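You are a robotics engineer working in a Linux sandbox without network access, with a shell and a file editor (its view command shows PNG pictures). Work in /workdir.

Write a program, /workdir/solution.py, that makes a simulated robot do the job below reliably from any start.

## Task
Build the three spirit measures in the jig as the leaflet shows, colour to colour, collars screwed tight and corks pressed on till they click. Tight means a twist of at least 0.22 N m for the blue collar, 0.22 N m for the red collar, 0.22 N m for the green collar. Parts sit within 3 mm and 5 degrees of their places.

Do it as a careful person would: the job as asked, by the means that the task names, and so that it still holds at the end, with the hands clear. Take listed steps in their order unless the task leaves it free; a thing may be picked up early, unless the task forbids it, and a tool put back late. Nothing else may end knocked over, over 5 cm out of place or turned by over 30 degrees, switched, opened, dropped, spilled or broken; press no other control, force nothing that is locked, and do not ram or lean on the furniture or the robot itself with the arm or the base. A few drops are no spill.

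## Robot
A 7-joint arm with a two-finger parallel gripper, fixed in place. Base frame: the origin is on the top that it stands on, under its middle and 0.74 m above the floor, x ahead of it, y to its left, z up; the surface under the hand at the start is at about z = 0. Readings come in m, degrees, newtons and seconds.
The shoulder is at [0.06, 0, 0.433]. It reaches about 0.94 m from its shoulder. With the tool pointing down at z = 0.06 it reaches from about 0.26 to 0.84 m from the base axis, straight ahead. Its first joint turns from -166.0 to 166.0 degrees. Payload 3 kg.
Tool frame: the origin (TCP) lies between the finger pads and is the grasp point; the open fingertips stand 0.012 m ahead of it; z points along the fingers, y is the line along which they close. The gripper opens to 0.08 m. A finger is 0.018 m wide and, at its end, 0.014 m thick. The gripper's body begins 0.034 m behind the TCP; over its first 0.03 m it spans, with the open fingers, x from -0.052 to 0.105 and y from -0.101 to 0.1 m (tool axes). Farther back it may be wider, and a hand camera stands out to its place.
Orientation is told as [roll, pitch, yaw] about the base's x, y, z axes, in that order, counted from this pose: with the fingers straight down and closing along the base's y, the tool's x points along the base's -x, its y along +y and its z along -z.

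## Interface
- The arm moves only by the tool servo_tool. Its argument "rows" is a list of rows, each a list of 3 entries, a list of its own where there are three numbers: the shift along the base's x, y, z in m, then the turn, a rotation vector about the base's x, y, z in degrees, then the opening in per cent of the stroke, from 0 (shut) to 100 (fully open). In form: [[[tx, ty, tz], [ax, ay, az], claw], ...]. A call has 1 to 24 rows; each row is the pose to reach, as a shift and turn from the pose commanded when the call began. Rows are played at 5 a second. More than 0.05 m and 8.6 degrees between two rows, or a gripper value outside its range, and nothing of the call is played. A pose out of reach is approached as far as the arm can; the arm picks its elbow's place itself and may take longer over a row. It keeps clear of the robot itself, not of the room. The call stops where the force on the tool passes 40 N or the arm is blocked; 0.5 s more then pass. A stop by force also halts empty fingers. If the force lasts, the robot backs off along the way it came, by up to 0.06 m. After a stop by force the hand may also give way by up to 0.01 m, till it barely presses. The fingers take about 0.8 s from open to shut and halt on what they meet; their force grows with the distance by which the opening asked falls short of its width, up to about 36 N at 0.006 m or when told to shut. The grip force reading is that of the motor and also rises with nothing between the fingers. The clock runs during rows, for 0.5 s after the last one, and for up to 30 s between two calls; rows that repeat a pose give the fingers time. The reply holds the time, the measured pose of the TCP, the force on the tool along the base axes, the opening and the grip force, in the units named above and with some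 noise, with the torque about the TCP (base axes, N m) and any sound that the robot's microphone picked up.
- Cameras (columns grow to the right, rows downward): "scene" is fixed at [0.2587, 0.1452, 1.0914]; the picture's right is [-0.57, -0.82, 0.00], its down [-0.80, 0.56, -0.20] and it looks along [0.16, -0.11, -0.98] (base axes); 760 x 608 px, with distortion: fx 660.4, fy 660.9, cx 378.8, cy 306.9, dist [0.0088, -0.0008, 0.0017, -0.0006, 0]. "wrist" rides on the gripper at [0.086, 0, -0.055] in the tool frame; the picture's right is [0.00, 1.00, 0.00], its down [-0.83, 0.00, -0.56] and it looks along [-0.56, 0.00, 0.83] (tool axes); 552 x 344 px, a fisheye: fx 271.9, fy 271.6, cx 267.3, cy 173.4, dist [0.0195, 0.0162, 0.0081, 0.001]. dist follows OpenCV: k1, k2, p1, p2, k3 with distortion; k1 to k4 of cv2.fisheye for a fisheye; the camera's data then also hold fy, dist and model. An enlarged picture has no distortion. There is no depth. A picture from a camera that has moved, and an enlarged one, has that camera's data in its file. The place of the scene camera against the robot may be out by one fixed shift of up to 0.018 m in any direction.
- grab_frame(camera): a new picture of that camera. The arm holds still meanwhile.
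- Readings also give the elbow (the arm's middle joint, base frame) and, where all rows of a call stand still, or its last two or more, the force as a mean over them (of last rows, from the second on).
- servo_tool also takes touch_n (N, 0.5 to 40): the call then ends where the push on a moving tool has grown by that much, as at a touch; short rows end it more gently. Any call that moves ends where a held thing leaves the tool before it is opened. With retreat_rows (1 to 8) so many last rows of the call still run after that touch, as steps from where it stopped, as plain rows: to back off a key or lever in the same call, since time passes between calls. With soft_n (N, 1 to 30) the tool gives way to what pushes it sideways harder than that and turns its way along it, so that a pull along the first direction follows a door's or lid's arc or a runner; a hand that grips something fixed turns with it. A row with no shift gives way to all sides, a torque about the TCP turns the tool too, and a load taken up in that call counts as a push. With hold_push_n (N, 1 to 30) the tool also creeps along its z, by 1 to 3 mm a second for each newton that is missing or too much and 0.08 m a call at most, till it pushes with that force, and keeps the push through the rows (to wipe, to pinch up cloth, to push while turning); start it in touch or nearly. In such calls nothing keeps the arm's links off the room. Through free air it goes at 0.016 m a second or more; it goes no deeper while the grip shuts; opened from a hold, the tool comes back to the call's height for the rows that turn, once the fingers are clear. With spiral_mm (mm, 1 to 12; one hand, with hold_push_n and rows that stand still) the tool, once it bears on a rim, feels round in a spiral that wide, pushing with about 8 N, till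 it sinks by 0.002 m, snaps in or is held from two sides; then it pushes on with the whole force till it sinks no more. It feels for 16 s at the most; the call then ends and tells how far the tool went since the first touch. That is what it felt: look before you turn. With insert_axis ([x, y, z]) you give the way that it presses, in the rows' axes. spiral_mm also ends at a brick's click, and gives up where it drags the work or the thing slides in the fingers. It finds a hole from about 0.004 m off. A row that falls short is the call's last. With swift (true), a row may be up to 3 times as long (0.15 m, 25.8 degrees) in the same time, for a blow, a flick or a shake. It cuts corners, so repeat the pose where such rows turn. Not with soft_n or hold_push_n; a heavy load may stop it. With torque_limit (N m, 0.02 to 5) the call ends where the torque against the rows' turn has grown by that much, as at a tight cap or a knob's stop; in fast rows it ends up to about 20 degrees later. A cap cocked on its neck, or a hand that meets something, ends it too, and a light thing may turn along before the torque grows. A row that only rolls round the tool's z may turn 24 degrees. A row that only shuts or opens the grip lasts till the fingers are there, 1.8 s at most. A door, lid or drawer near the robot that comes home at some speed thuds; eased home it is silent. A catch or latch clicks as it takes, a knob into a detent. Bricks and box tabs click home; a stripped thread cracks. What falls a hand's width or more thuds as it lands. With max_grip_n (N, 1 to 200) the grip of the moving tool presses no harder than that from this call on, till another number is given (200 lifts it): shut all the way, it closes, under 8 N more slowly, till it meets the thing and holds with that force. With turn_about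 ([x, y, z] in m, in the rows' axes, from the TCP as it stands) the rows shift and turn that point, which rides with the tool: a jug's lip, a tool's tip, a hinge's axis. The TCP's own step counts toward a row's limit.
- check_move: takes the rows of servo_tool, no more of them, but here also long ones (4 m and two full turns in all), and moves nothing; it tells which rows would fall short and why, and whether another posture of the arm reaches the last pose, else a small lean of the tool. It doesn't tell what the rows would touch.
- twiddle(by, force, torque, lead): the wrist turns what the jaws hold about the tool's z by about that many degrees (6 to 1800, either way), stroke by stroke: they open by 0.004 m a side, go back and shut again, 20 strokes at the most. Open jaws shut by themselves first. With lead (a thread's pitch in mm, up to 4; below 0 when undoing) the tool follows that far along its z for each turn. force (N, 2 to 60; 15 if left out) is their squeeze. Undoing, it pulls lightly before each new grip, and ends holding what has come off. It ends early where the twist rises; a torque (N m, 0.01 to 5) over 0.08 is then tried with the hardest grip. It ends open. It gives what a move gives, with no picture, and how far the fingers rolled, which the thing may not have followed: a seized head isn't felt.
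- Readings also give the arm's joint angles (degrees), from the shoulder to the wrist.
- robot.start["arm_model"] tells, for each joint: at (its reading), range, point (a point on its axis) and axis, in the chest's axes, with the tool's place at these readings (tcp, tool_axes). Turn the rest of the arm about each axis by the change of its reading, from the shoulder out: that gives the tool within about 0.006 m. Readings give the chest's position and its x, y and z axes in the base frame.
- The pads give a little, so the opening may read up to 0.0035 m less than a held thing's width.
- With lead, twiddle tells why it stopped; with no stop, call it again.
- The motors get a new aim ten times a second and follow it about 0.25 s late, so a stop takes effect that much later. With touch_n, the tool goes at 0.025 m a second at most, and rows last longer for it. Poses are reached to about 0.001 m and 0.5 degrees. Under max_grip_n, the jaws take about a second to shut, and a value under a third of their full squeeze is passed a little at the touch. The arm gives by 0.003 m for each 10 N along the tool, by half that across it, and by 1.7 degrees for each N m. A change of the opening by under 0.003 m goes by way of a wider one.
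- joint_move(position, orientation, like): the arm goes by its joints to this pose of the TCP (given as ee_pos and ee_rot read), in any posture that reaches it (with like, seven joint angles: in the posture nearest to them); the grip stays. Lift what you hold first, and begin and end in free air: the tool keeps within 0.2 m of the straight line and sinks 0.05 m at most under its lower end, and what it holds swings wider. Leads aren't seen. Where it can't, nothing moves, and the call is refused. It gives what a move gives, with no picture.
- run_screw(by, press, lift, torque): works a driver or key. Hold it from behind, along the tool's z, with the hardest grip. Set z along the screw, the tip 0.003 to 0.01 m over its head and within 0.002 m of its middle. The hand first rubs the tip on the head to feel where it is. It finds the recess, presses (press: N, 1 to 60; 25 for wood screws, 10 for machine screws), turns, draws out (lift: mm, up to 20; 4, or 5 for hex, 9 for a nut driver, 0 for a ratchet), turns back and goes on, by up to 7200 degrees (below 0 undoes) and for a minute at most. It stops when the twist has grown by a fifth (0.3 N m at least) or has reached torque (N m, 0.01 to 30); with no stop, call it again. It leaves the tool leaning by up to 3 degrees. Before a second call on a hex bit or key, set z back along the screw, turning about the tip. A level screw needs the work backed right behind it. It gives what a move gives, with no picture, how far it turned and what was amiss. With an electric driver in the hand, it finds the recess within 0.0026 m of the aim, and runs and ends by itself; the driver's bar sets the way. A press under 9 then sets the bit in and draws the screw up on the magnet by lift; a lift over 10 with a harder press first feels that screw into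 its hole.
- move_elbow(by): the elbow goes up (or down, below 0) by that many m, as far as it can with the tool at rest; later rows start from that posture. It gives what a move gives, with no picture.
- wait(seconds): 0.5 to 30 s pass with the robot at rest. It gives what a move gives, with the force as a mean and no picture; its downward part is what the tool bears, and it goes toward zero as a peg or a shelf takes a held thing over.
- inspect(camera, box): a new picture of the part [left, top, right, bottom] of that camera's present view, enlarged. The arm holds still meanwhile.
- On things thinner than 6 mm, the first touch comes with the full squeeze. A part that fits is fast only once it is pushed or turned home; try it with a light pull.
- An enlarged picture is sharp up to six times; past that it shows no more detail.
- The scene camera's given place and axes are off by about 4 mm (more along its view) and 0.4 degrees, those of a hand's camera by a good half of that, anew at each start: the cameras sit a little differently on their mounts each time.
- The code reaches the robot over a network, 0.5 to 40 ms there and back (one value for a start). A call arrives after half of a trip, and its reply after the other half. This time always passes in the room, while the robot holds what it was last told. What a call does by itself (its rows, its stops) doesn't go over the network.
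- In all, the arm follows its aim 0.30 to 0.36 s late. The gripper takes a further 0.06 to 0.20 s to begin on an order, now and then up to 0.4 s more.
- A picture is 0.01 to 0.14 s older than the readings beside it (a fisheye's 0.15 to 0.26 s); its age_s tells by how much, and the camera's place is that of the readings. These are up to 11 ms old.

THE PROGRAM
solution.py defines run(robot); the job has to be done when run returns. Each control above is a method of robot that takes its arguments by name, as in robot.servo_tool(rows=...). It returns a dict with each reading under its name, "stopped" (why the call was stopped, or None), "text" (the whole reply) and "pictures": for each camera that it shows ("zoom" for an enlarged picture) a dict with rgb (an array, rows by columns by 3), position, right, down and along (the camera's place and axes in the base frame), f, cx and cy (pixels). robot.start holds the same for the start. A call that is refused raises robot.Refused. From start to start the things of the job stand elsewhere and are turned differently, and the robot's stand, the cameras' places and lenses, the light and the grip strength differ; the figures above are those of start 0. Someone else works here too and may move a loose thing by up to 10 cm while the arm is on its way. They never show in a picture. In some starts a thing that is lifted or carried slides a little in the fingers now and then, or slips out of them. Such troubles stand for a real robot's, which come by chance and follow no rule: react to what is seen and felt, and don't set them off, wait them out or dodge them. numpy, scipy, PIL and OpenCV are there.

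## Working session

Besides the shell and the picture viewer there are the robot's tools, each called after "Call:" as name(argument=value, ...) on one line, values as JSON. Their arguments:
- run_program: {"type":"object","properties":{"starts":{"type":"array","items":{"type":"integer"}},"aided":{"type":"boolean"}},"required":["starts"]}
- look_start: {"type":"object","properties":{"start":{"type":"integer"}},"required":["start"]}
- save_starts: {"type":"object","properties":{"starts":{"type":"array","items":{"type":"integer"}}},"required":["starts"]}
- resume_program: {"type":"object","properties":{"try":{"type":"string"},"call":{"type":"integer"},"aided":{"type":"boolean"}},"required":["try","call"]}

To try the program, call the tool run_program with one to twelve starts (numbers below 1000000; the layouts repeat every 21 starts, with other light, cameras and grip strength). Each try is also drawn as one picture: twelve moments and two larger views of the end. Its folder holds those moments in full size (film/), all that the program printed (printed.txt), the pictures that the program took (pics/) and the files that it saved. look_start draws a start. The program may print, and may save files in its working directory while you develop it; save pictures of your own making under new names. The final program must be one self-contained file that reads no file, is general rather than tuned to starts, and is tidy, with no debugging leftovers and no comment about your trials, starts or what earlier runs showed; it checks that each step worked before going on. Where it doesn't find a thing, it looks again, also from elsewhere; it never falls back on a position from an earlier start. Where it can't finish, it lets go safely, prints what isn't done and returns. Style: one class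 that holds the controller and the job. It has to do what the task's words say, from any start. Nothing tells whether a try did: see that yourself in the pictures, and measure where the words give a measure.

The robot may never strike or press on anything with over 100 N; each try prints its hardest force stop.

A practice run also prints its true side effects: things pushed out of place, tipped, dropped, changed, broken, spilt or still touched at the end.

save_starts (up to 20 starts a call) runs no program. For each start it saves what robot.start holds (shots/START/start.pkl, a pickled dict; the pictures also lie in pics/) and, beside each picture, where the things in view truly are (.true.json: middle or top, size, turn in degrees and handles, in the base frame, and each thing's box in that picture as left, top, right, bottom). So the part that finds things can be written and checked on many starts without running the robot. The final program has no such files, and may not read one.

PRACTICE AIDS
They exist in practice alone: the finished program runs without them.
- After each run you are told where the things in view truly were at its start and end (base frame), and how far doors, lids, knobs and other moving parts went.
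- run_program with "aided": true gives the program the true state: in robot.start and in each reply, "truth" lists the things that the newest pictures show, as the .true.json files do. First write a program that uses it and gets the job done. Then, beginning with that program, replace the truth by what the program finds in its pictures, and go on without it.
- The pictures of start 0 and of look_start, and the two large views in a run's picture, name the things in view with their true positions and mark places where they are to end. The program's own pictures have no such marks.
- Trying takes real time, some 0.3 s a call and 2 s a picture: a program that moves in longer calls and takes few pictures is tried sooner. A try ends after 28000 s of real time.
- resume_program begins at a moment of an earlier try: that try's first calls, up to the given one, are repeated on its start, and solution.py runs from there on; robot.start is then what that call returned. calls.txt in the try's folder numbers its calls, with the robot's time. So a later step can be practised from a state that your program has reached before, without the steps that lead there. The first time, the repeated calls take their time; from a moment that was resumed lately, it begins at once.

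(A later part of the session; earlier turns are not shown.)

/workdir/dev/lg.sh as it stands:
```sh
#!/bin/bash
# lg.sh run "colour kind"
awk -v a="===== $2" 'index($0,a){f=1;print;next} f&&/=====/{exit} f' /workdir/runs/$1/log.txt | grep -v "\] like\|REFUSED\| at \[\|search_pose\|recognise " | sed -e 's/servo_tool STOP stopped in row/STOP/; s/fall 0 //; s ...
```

```bash
cd /workdir/dev; for s in 2 5 6 8; do echo == $s; grep "RESULT\|: the \|: a move\|: there\|steal" ../runs/039_start$s/log.txt | cut -c1-140; done; ./lg.sh 039_start6 "red cork" 170; ./lg.sh 039_start5 "green seal" 170 | grep -v "carry\|fit0" | head -50
```

```text
== 2
[148 254] red seal: the seal is not in the fingers
[184 323] RESULT red seal drop None ok attempts 3 127s
[348 591] RESULT green seal drop None ok attempts 3 239s
[355 606] red plunger: the fingers missed the plunger
[400 691] RESULT red plunger drop None ok attempts 3 100s
[497 931]   twiddle stopped: the twist at the wrist rose to the torque asked for [0.2642, 0.2996, 0.1476]
[499 950]   twiddle stopped: the twist at the wrist rose to the torque asked for [0.2647, 0.3003, 0.1489]
[541 1013] red cork: a move fell short
[544 1016] RESULT red cork drop None ok attempts 2 63s
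== 5
[56 110] making room: the fingers missed the collar
[59 112] servo_tool SHORT ["out of reach, approached as far as the arm can: row 3 (row 3: the arm would meet the robot's body; short by 0.02
[243 446] red seal: the seal is not in the fingers
[295 530] red seal: the seal was not found again
[347 640] red seal: the seal was not found again
[436 830] RESULT red seal drop None ok attempts 7 506s
[646 1203] RESULT green seal drop None ok attempts 3 300s
[784 1492]   twiddle stopped: the twist at the wrist rose to the torque asked for [0.3643, -0.0105, 0.1487]
[786 1509]   twiddle stopped: the twist at the wrist rose to the torque asked for [0.3632, -0.0109, 0.1487]
[841 1581] red cork: a move fell short
[844 1584] RESULT red cork drop None ok attempts 2 72s
== 6
[199 330] red seal: the seal is not in the fingers
[239 413] red seal: the seal is not in the fingers
[323 566] RESULT red seal drop None ok attempts 6 262s
[512 870] RESULT green seal drop None ok attempts 3 271s
[678 1188]   twiddle stopped: the twist at the wrist rose to the torque asked for [0.2645, 0.1999, 0.148]
[680 1205]   twiddle stopped: the twist at the wrist rose to the torque asked for [0.2658, 0.2003, 0.1491]
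[736 1274] red cork: a move fell short
[739 1277] RESULT red cork drop None ok attempts 2 69s
== 8
[187 321] red seal: the seal is not in the fingers
[273 464] RESULT red seal drop None ok attempts 4 185s
[449 736] RESULT green seal drop None ok attempts 3 244s
[589 1025]   twiddle stopped: the twist at the wrist rose to the torque asked for [0.2648, 0.2997, 0.1491]
[592 1044]   twiddle stopped: the twist at the wrist rose to the torque asked for [0.265, 0.2994, 0.1487]
[683 1208] ===== red cork call 683
[683 1208] -- attempt 1 call 683
[687 1216] way fetch 23 cost 3.2 gap 29 tilt 0 [3 29 4 148 -25 4 13]
[690 1219] fit050 sight_part cork p [464.2 83.4 0. ] d [-0.1 0.1 0. ] rot [0. 0. 0.] sup 0.90
[697 1230] carry n 16 zmax 0.22 0.5s
[721 1256] way deliver 36 cost 3.1 gap 64 tilt 0 [-8 15 61 147 152 -29 37]
[723 1257] fit051 measure_load cork p [-0.4 0.1 26.3] d [-0.2 0.1 -0.1] rot [0.1 0.1 0. ] sup 0.96
[723 1257] fit052 measure_body body p [265.5 199.9 8. ] d [0.4 -0.4 0. ] rot [0.1 -0. 0.2] sup 0.73
[724 1260] let go cork red [267, 200, 173] lean 0 force [-0.2, 0.3, -0.4] w 0.0176
[729 1264] fit053 glance_at cork p [266.1 199.8 149.8] d [0.3 -0.1 1.3] rot [0. -0.2 -0. ] sup 0.90
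[730 1266] way press_cork 36 cost 1.7 gap 67 tilt 0 [-1 16 53 147 151 -26 28]
[734 1271] servo_tool STOP None snap [0.2656, 0.2015, 0.1698] [-1.1, -0.4, 16.2] 0.0185
[736 1274] red cork: a move fell short
[739 1277] -- attempt 2 call 739
[739 1277] RESULT red cork drop None ok attempts 2 69s
[474 903] ===== green seal call 474
[474 903] -- attempt 1 call 474
[476 910] way fetch 380 cost 8.0 gap 9 tilt 46 [7 62 7 79 45 61 46]
[501 940] way deliver 8 cost 0.8 gap 34 tilt 46 [-22 5 -10 157 27 62 10]
[513 953] way set_down 157 cost 1.2 gap 14 tilt 42 [-57 43 -12 115 3 64 -11]
[514 956] let go seal [194, -407, 5] lean 4 force [0.3, -0.3, 0.1] w 0.0369
[528 976] candidates 3 ['seal'] 7 ['seal [195, -408, 4] lean 0 0.94', 'seal [276, -321, 4] lean 0 -0.35', 'seal [154, -273, 20] lean 90 -0.35', 'seal [107, -443, 4] lean 
[559 1044] candidates 3 ['body'] 31 ['body green [188, 15, 35] lean 108 0.34', 'body green [189, 15, 35] lean 108 0.33', 'body blue [168, -247, 35] lean 108 0.27', 'body 
[583 1101] candidates 8 [] 0 [] lowest [] unsure [] 2s
[583 1101] -- attempt 2 call 583
[585 1113] way fetch 60 cost 2.4 gap 118 tilt 0 [35 11 2 146 -1 22 -140]
[608 1148] way deliver 2 cost 1.9 gap 41 tilt 3 [-54 10 48 155 149 -21 -65]
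[612 1154] STOP 6: touch None [0.2968, -0.0826, 0.1347] [-0.4, -0.6, 2.0] 0.0067
[612 1154] let go body green [297, -78, 53] lean 0 force [-0.4, -0.6, 2.0] w 0.0067
[617 1160] -- attempt 3 call 617
[620 1168] way fetch 330 cost 8.2 gap 9 tilt 46 [-96 34 14 140 116 36 4]
[635 1188] way deliver 8 cost 0.7 gap 22 tilt 47 [-43 7 12 155 19 63 10]
[641 1198] STOP 6: touch None [0.2966, -0.0774, 0.0835] [-0.2, -0.2, 0.7] 0.0372
[641 1198] let go seal [297, -78, 70] lean 0 force [-0.2, -0.2, 0.7] w 0.0372
[646 1203] RESULT green seal drop None ok attempts 3 300s
```

```bash
cd /workdir/dev; tail -14 ../runs/039_start6/calls.txt | cut -c1-260; ./lg.sh 039_start5 "red seal" 170 | grep -v "carry" | head -40;  ./lg.sh 039_start6 "red seal" 170 | grep -v "carry" | sed -n 8,40p
```

```text
728 1264.5 s wait
729 1264.5 s inspect
730 1265.8 s joint_move
731 1267.5 s servo_tool
732 1268.5 s servo_tool
733 1269.8 s servo_tool
734 1271.2 s servo_tool
735 1272.9 s servo_tool
736 1274.1 s servo_tool
737 1274.2 s grab_frame
738 1275.4 s servo_tool
739 1276.6 s servo_tool
740 1276.7 s grab_frame
741 1277.9 s servo_tool
[170 324] ===== red seal call 170
[170 324] -- attempt 1 call 170
[174 336] way fetch 50 cost 26.1 gap 17 tilt 0 [-12 39 3 124 -7 17 22]
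[177 338] fit011 sight_part seal p [596.4 -69.5 0. ] d [0.1 0. 0. ] rot [0. 0. 0.] sup 0.87
[180 346] no way deliver 0
[196 363] way set_down 216 cost 0.5 gap 17 tilt 0 [27 39 8 125 -19 17 22]
[197 366] let go seal [479, 329, 4] lean 0 force [0.4, -0.3, 0.2] w 0.0377
[210 385] candidates 3 ['seal'] 6 ['seal [479, 329, 4] lean 0 0.94', 'seal [643, 310, 4] lean 0 0.08', 'seal [670, 244, 20] lean 90 -0.34', 'seal [509, 173, 4] lean 0 -0.
[219 404] fit012 study seal p [478.4 329.2 0.7] d [-0.7 0.1 0.7] rot [0.1 0.6 0.1] sup 0.74
[219 404] -- attempt 2 call 219
[221 414] way fetch 416 cost 7.4 gap 9 tilt 46 [28 52 2 95 28 72 22]
[238 436] way deliver 18 cost 0.5 gap 40 tilt 46 [-3 12 0 142 2 72 1]
[240 437] fit013 measure_load seal p [-11.8 -0.2 11.4] d [-0.1 -0.2 -0.4] rot [-0. -0.6 -0. ] sup 0.97
[240 437] fit014 measure_body body p [364.6 -10.5 8. ] d [0.5 0.3 0. ] rot [-0. -0. -0.2] sup 0.75
[240 437] OFFSET [-0.0023 -0. 0. ] 0.022007655831489902
[241 442] DROP seal [360, -12, 93] lean 0
[243 446] red seal: the seal is not in the fingers
[246 449] -- attempt 3 call 246
[259 467] fit015 search_measure seal p [361.3 -12.1 77.1] d [-3.3 -1.7 -1.9] rot [9. -26.6 -1.3] sup 0.46
[259 467] fit016 fit_on_seat seal p [364.7 -10.7 66.8] d [0. -0.3 -0.2] rot [0.7 -1.2 -0. ] sup 0.40
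[271 489] candidates 3 ['seal'] 30 ['seal [274, 97, 4] lean 0 -0.11', 'seal [167, -44, 20] lean 90 -0.17', 'seal [316, 12, 12] lean 0 -0.18', 'seal [162, 183, 20] lean 90
[295 530] candidates 8 ['seal'] 55 ['seal [239, -376, 20] lean 90 -0.06', 'seal [176, -26, 20] lean 90 -0.09', 'seal [341, 41, 28] lean 90 -0.09', 'seal [452, 126, 28] le
[295 530] red seal: the seal was not found again
[297 549] -- attempt 4 call 297
[310 569] fit017 search_measure seal p [360.1 -12.6 78.6] d [-4.5 -2.2 -0.4] rot [-0.6 -30.8 0.2] sup 0.35
[310 569] fit018 fit_on_seat seal p [364.8 -11. 66.5] d [0.1 -0.6 -0.5] rot [0.5 -1.3 -0. ] sup 0.44
[322 592] candidates 3 ['seal'] 29 ['seal [273, 85, 20] lean 90 -0.06', 'seal [316, 31, 28] lean 90 -0.18', 'seal [293, 16, 28] lean 90 -0.29', 'seal [226, -49, 28] lean 
[347 640] candidates 8 ['seal'] 48 ['seal [347, 46, 12] lean 0 0.06', 'seal [286, 88, 20] lean 90 -0.11', 'seal [355, -27, 42] lean 90 -0.13', 'seal [537, -188, 20] lean 
[347 640] red seal: the seal was not found again
[349 663] -- attempt 5 call 349
[362 682] fit019 search_measure seal p [360.7 -11.7 77. ] d [-3.9 -1.3 -2. ] rot [6.7 -28.9 -2. ] sup 0.71
[362 682] fit020 fit_on_seat seal p [364.5 -10.7 66.7] d [-0.1 -0.3 -0.3] rot [0.9 -0.3 -0. ] sup 0.42
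[362 682] -- attempt 6 call 362
[365 697] way fetch 10 cost 45.0 gap 2 tilt 60 [10 21 -9 133 -2 86 -5]
[370 709] no way deliver 0
[378 718] way set_down 181 cost 5.3 gap 7 tilt 51 [22 44 5 115 19 69 13]
[379 722] STOP 4: touch None [0.3918, 0.2436, 0.0226] [0.0, 0.1, 1.5] 0.0379
[379 722] let go seal [393, 244, 16] lean 38 force [0.0, 0.1, 1.5] w 0.0379
[393 743] candidates 3 ['seal'] 14 ['seal [401, 245, 4] lean 0 0.94', 'seal [630, 296, 20] lean 90 0.21', 'seal [261, 103, 4] lean 0 -0.14', 'seal [337, 58, 28] lean 90 -
[403 771] fit021 study seal p [400.6 244.2 0.7] d [-0.2 -0.9 0.7] rot [-0.3 0.7 0.1] sup 0.86
[202 332] -- attempt 2 call 202
[211 346] candidates 3 ['seal'] 30 ['seal [385, 180, 4] lean 0 0.94', 'seal [323, 398, 20] lean 90 -0.12', 'seal [322, 161, 28] lean 90 -0.25', 'seal [212, 197, 28] lean 
[221 377] fit012 study seal p [386.4 179.3 -0.1] d [1.3 -0.2 -0.1] rot [0.1 0.3 0. ] sup 0.74
[221 377] -- attempt 3 call 221
[222 388] way fetch 185 cost 7.4 gap 9 tilt 46 [19 35 -2 133 47 54 10]
[234 404] way deliver 14 cost 0.3 gap 35 tilt 46 [40 9 -3 147 14 70 7]
[236 405] fit013 measure_load seal p [-11.9 0.1 10.5] d [0.3 0.1 -0.4] rot [0.1 -0.2 0. ] sup 0.95
[236 405] fit014 measure_body body p [264.5 199.7 8. ] d [-0.4 -0.5 0. ] rot [-0.1 0. 0.2] sup 0.72
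[236 405] OFFSET [0.0014 -0.0012 0. ] 0.023577527189918453
[237 410] DROP seal [264, 198, 96] lean 0
[239 413] red seal: the seal is not in the fingers
[242 416] -- attempt 4 call 242
[256 436] fit015 search_measure seal p [265. 199.1 75.6] d [0.4 -0.7 -3.4] rot [20.2 -2.2 -0.4] sup 0.81
[256 436] fit016 fit_on_seat seal p [264.8 199.4 66.7] d [0.3 -0.3 -0.3] rot [0.1 -0.3 0. ] sup 0.48
[256 436] -- attempt 5 call 256
[258 448] way fetch 10 cost 36.6 gap 3 tilt 46 [50 7 5 149 -22 67 -11]
[263 459] no way deliver 0
[272 469] way set_down 75 cost 2.9 gap 10 tilt 45 [25 36 -4 131 45 55 10]
[273 472] STOP 3: touch None [0.3853, 0.2012, 0.0204] [0.1, 0.1, 1.5] 0.0369
[273 472] let go seal [385, 202, 14] lean 22 force [0.1, 0.1, 1.5] w 0.0369
[287 491] candidates 3 ['seal'] 27 ['seal [389, 200, 4] lean 0 0.94', 'seal [326, 395, 20] lean 90 0.08', 'seal [321, 225, 28] lean 90 -0.19', 'seal [321, 258, 28] lean 9
[298 522] fit017 study seal p [387.7 199.6 0.9] d [-1. 0.1 0.9] rot [0.5 0.7 0.1] sup 0.71
[298 522] -- attempt 6 call 298
[299 534] way fetch 188 cost 7.1 gap 9 tilt 46 [16 35 3 133 48 52 13]
[313 551] way deliver 14 cost 0.3 gap 35 tilt 45 [41 9 -4 147 14 69 7]
[315 552] fit018 measure_load seal p [-11.4 0.1 11.7] d [-0.5 0.1 0.2] rot [0.1 -0.7 0. ] sup 0.95
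[315 552] fit019 measure_body body p [264.5 199.8 8. ] d [-0.1 0.1 0. ] rot [0. -0. 0.2] sup 0.72
[318 561] STOP 6: touch None [0.2661, 0.2014, 0.0833] [-1.1, -1.2, 0.5] 0.0374
[318 561] let go seal [266, 201, 71] lean 0 force [-1.1, -1.2, 0.5] w 0.0374
[323 566] fit020 glance_at seal p [265.1 200.3 68.5] d [0.6 0.5 1.5] rot [-0.4 0.4 0. ] sup 0.63
[323 566] RESULT red seal drop None ok attempts 6 262s
[323 566] STEAL
[326 575] way fetch 220 cost 27.4 gap 21 tilt 12 [38 4 14 162 139 -20 -47]
```

```bash
cd /workdir/dev; for s in 2 5 6 8; do grep -A6 "way press_cork" ../runs/039_start$s/log.txt | cut -c1-170; done; ls ../runs/039_start6/ | grep setback; for k in body seal plunger tube spacer collar cork; do echo -n "$k glance: "; grep -h "glance_at $k" ../runs/03[2-9]*/log.txt | awk '{print $NF}' | sort -n | awk '{a[NR]=$1} END{printf "n=%d ",NR; for(i=1;i<=8;i++) printf "%s ", a[i]; print "med", a[int(NR/2)]}'; done; grep -h "fit_on_seat seal" ../runs/0*/log.txt | awk '{print $NF}' | sort -n | tr '\n' ' '
```

```text
[535 1004]     way press_cork 36 cost 0.2 gap 58 tilt 0 fall 0 [ 64  -1  -8 163  -1  18 -74]
[539 1009] servo_tool STOP None snap [0.265, 0.3012, 0.1713] [-2.0, -0.4, 17.5] 0.0184
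[541 1013] red cork: a move fell short
[542 1013]     at [0.264 0.299 0.197] 0.0322
[544 1016]   -- attempt 2 call 544
[544 1016] RESULT red cork drop None ok attempts 2 63s
[545 1016]     at [0.264 0.3   0.23 ] 0.0421
[832 1569]     way press_cork 36 cost 1.8 gap 71 tilt 0 fall 0 [-42  17  48 143 151 -28 -20]
[839 1578] servo_tool STOP None snap [0.3645, -0.0109, 0.17] [0.8, -1.4, 18.4] 0.0187
[841 1581] red cork: a move fell short
[842 1581]     at [ 0.363 -0.011  0.197] 0.0324
[844 1584]   -- attempt 2 call 844
[844 1584] RESULT red cork drop None ok attempts 2 72s
[845 1584]     at [ 0.364 -0.012  0.23 ] 0.0423
[730 1266]     way press_cork 36 cost 1.7 gap 67 tilt 0 fall 0 [ -1  16  53 147 151 -26  28]
[734 1271] servo_tool STOP None snap [0.2656, 0.2015, 0.1698] [-1.1, -0.4, 16.2] 0.0185
[736 1274] red cork: a move fell short
[737 1274]     at [0.265 0.2   0.198] 0.0314
[739 1277]   -- attempt 2 call 739
[739 1277] RESULT red cork drop None ok attempts 2 69s
[740 1277]     at [0.266 0.199 0.232] 0.0416
[628 1089]     way press_cork 35 cost 0.2 gap 59 tilt 0 fall 0 [ 65  -1 -10 163  -1  18 -14]
[633 1095] servo_tool STOP None snap [0.2659, 0.3018, 0.1696] [0.0, -0.4, 12.9] 0.0184
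[636 1098]     at [0.265 0.299 0.199] 0.0314
setback199_wrist.jpg
setback239_wrist.jpg
setback736_wrist.jpg
setback739_wrist.jpg
body glance: n=39 0.77 0.77 0.78 0.81 0.82 0.82 0.82 0.83 med 0.86
seal glance: n=29 0.12 0.16 0.25 0.29 0.41 0.52 0.54 0.62 med 0.84
plunger glance: n=17 0.58 0.83 0.83 0.85 0.86 0.86 0.86 0.87 med 0.87
tube glance: n=16 0.62 0.65 0.66 0.68 0.70 0.70 0.71 0.71 med 0.71
spacer glance: n=8 0.86 0.87 0.89 0.90 0.90 0.91 0.92 0.93 med 0.90
collar glance: n=34 0.24 0.28 0.43 0.48 0.50 0.52 0.53 0.57 med 0.64
cork glance: n=17 0.86 0.87 0.88 0.89 0.90 0.90 0.90 0.91 med 0.91
0.14 0.16 0.17 0.18 0.18 0.18 0.19 0.19 0.19 0.19 0.20 0.20 0.20 0.21 0.21 0.22 0.23 0.23 0.26 0.36 0.38 0.39 0.40 0.40 0.41 0.41 0.41 0.41 0.42 0.42 0.42 0.42 0.42 0.42 0.43 0.44 0.45 0.45 0.48 0.49 0.50 0.50 0.63 0.70 0.74 0.78 0.80 0.83 
```

```bash
cd /workdir/dev; grep -A2 "glance_at \(collar\|seal\).*sup 0.[0-5]" ../runs/03[2-6]*/log.txt ../runs/039*/log.txt | grep "fit0\|fit1" | sed 's/..\/runs\///; s/log.txt//; s/  */ /g' | cut -c1-150; grep -B3 "fit_on_seat seal.*sup 0.\(4[89]\|5\)" ../runs/0*/log.txt | grep "fit0\|fit1" | sed 's/..\/runs\///; s/log.txt//; s/  */ /g' | cut -c1-150
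```

```text
036_start21/:[603 1042] fit062 glance_at collar p [467.1 92.4 121.6] d [0.1 0.1 2.6] rot [-1.7 -0.4 0. ] sup 0.48
036_start21/-[613 1058] fit063 search_measure collar p [466.5 92.3 122.8] d [-0.5 -0.1 -8.2] rot [-0.3 0.3 -0. ] sup 0.77
036_start21/:[642 1223] fit065 glance_at collar p [466.7 92.3 118.7] d [-0.2 -0. -0.3] rot [ 0.2 0.1 -0. ] sup 0.57
036_start21/:[735 1463] fit074 glance_at collar p [333.3 -42.7 121.8] d [0.5 0. 2.8] rot [ 0.6 -1.4 0. ] sup 0.53
036_start22/:[652 1194] fit063 glance_at collar p [264.6 299.8 137. ] d [-0.2 0. 3. ] rot [-1.1 -1.3 -0. ] sup 0.50
036_start22/:[725 1412] fit068 glance_at collar p [265.6 205.4 120.1] d [ 0.1 -0.3 1.1] rot [ 0.2 -0. -0. ] sup 0.24
036_start22/-[739 1432] fit069 search_measure collar p [265.6 204.5 122.6] d [ 0.2 -1.1 -8.4] rot [ 0. -0. 0.] sup 0.74
036_start27/:[742 1400] fit064 glance_at collar p [265.5 199.5 136.5] d [-0.1 -0.3 2.5] rot [ 1.2 -1.1 -0. ] sup 0.59
039_start2/:[502 952] fit045 glance_at collar p [264.7 300. 133.2] d [ 0. -0.5 -0.8] rot [0.6 0.1 0. ] sup 0.59
039_start5/:[763 1368] fit051 glance_at collar p [364.1 -11.4 136.8] d [-0. -0.6 2.8] rot [-0.9 -1.5 0. ] sup 0.52
039_start6/:[638 1036] fit046 glance_at collar p [265.3 200.6 135.3] d [-0.1 -0. 1.3] rot [-2.8 0.7 0. ] sup 0.28
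039_start6/-[652 1058] fit047 search_measure collar p [264.3 199.8 137.6] d [-1.1 -0.7 -8.4] rot [-0.2 0.3 -0. ] sup 0.79
037_start5/-[382 876] fit026 glance_at seal p [364.1 -10.7 65.2] d [-0.3 -0. -1.8] rot [ 0.9 -2. 0. ] sup 0.41
037_start5/-[394 895] fit027 search_measure seal p [364. -9.6 76.1] d [-0.4 1.1 -2.9] rot [-21.1 14.4 0.2] sup 0.76
037_start5/:[394 895] fit028 fit_on_seat seal p [364. -10.3 66.8] d [-0.4 0.3 -0.2] rot [-0.7 -0.6 -0. ] sup 0.50
038_start6/-[219 406] fit014 search_measure seal p [265.9 199.4 76.1] d [ 0.4 -1. -2.9] rot [-18.3 24.2 -0.4] sup 0.45
038_start6/:[219 406] fit015 fit_on_seat seal p [265.6 200.2 67. ] d [ 0.1 -0.2 -0. ] rot [ 0.3 -0.3 0. ] sup 0.50
038_start6/-[266 487] fit019 search_measure seal p [265.1 104.4 75.4] d [-0.2 -0.8 -3.6] rot [ 4.8 -19.7 0.2] sup 0.73
038_start6/:[266 487] fit020 fit_on_seat seal p [265.4 104.8 66.9] d [ 0. -0.3 -0.1] rot [ 0.4 -1.7 -0. ] sup 0.49
039_start6/-[256 436] fit015 search_measure seal p [265. 199.1 75.6] d [ 0.4 -0.7 -3.4] rot [20.2 -2.2 -0.4] sup 0.81
039_start6/:[256 436] fit016 fit_on_seat seal p [264.8 199.4 66.7] d [ 0.3 -0.3 -0.3] rot [ 0.1 -0.3 0. ] sup 0.48
```

```bash
cd /workdir/dev; grep -B4 -A2 "glance_at seal.*sup 0.[56]" ../runs/0[23]*/log.txt | grep "fit0\|fit1\|let go\|RESULT\|way deliver" | grep -v "measure_" | sed 's/..\/runs\///; s/log.txt//; s/  */ /g' | cut -c1-140; grep -B1 "fit_on_seat seal.*sup 0.[6-9]" ../runs/0*/log.txt | grep "fit0\|fit1" | sed 's/..\/runs\///; s/log.txt//; s/  */ /g' | cut -c1-150;  grep -h "glance_at seal" ../runs/0[23]*/log.txt | awk '{print $NF}' | sort -n | tr '\n' ' '
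```

```text
025_start4/-[294 741] let go seal [326, 51, 71] lean 0 force [-1.3, 0.0, 1.0] w 0.0369
025_start4/:[299 746] fit026 glance_at seal p [325.1 50.1 68.5] d [-0.5 -0. 1.5] rot [-1.9 1.8 -0. ] sup 0.57
025_start6/-[598 1733] let go seal [266, 105, 70] lean 0 force [-1.6, -0.5, 0.3] w 0.0378
025_start6/:[603 1738] fit037 glance_at seal p [265.5 104.9 69.1] d [ 0.2 -0.2 2.1] rot [-0. 1.2 0. ] sup 0.64
025_start6/-[603 1738] RESULT green seal drop 0.79 ok attempts 3 173s
025_start8/-[283 706] way deliver 36 cost 10.7 gap 51 tilt 1 fall 60 [ 47 -1 9 163 3 18 -77]
025_start8/-[287 712] let go seal [265, 300, 130] lean 0 force [-0.1, -0.2, 0.5] w 0.0377
025_start8/:[292 717] fit023 glance_at seal p [264.8 299.4 69.3] d [ 0.1 -0.6 2.3] rot [2.7 4.1 0. ] sup 0.55
025_start8/-[303 732] fit024 search_measure seal p [264.2 300.1 67.7] d [ -0.5 0.2 -11.3] rot [-0.4 0.5 0.1] sup 0.78
031_start27/-[308 733] let go seal [265, 104, 71] lean 0 force [0.1, 0.8, 2.2] w 0.0366
031_start27/:[313 738] fit033 glance_at seal p [264.3 104.8 69. ] d [-0.2 -0.2 2. ] rot [1.4 3.4 0. ] sup 0.59
036_start21/-[203 360] let go seal [467, 93, 71] lean 0 force [0.1, -0.1, 0.5] w 0.0375
036_start21/:[208 366] fit015 glance_at seal p [466.6 92.2 69.3] d [-0.3 -0.2 2.3] rot [-0.7 0.6 -0. ] sup 0.62
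036_start21/-[218 382] fit016 search_measure seal p [466.9 92.5 67.8] d [ 0. 0.2 -11.2] rot [-0.2 -0.7 -0. ] sup 0.81
037_start5/-[408 944] way deliver 34 cost 10.7 gap 64 tilt 20 fall 63 [ 9 -2 -9 160 -9 42 -8]
037_start5/-[417 956] let go seal [363, -10, 134] lean 0 force [-0.4, -0.6, -0.4] w 0.0382
037_start5/:[422 961] fit031 glance_at seal p [363.6 -10.3 67.8] d [-0.3 -0. 0.8] rot [ 2.9 -1.9 0. ] sup 0.54
037_start5/-[422 961] RESULT red seal drop None ok attempts 4 255s
038_start6/-[485 818] let go seal [266, 105, 71] lean 0 force [-1.2, -0.4, 1.2] w 0.0373
038_start6/:[490 823] fit030 glance_at seal p [265.7 104.8 68.6] d [0.5 0.1 1.6] rot [-0.1 0.7 -0. ] sup 0.52
038_start6/-[490 823] RESULT green seal drop None ok attempts 6 417s
038_start8/-[218 432] way deliver 32 cost 10.2 gap 61 tilt 33 fall 60 [ 57 12 0 141 -2 60 -2]
038_start8/-[222 438] let go seal [265, 300, 132] lean 0 force [0.4, 0.1, 0.3] w 0.0373
038_start8/:[227 443] fit018 glance_at seal p [264.6 299.3 69.1] d [-0.4 -0.4 2.1] rot [ 1.3 -1.1 -0. ] sup 0.67
038_start8/-[227 443] RESULT red seal drop None ok attempts 3 121s
039_start6/-[318 561] let go seal [266, 201, 71] lean 0 force [-1.1, -1.2, 0.5] w 0.0374
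039_start6/:[323 566] fit020 glance_at seal p [265.1 200.3 68.5] d [0.6 0.5 1.5] rot [-0.4 0.4 0. ] sup 0.63
039_start6/-[323 566] RESULT red seal drop None ok attempts 6 262s
031_start25/:[311 611] fit028 fit_on_seat seal p [325.2 49.5 67.5] d [0.3 0.4 0.5] rot [-0.5 -0. -0. ] sup 0.78
031_start26/:[228 537] fit023 fit_on_seat seal p [363.9 -11. 67.9] d [-0. -1. 0.9] rot [-0.6 0.4 0. ] sup 0.70
031_start26/:[265 614] fit029 fit_on_seat seal p [297.7 -77.5 67.9] d [0.8 0.2 0.9] rot [0.5 0.1 0. ] sup 0.63
031_start27/:[286 683] fit029 fit_on_seat seal p [265.8 199.3 67.6] d [ 0.7 -0.3 0.6] rot [-0.1 -0. 0. ] sup 0.80
036_start21/:[218 382] fit017 fit_on_seat seal p [466.8 92.5 67.7] d [-0. 0.1 0.7] rot [-0.8 -0.5 0. ] sup 0.83
036_start21/:[279 499] fit025 fit_on_seat seal p [399.4 24.8 67.7] d [0. 0.1 0.7] rot [-1. 1. 0.] sup 0.74
0.12 0.16 0.25 0.29 0.41 0.52 0.54 0.55 0.57 0.59 0.62 0.63 0.64 0.67 0.73 0.74 0.78 0.79 0.81 0.83 0.83 0.84 0.84 0.84 0.86 0.86 0.86 0.87 0.88 0.88 0.88 0.89 0.89 0.89 0.89 0.90 0.91 0.91 0.92 0.92 0.92 0.92 0.93 0.93 0.93 0.93 0.93 0.93 0.94 0.94 0.94 0.95 0.95 0.95 0.96 0.97 0.97 0.98 0.98 0.98 0.98 
```

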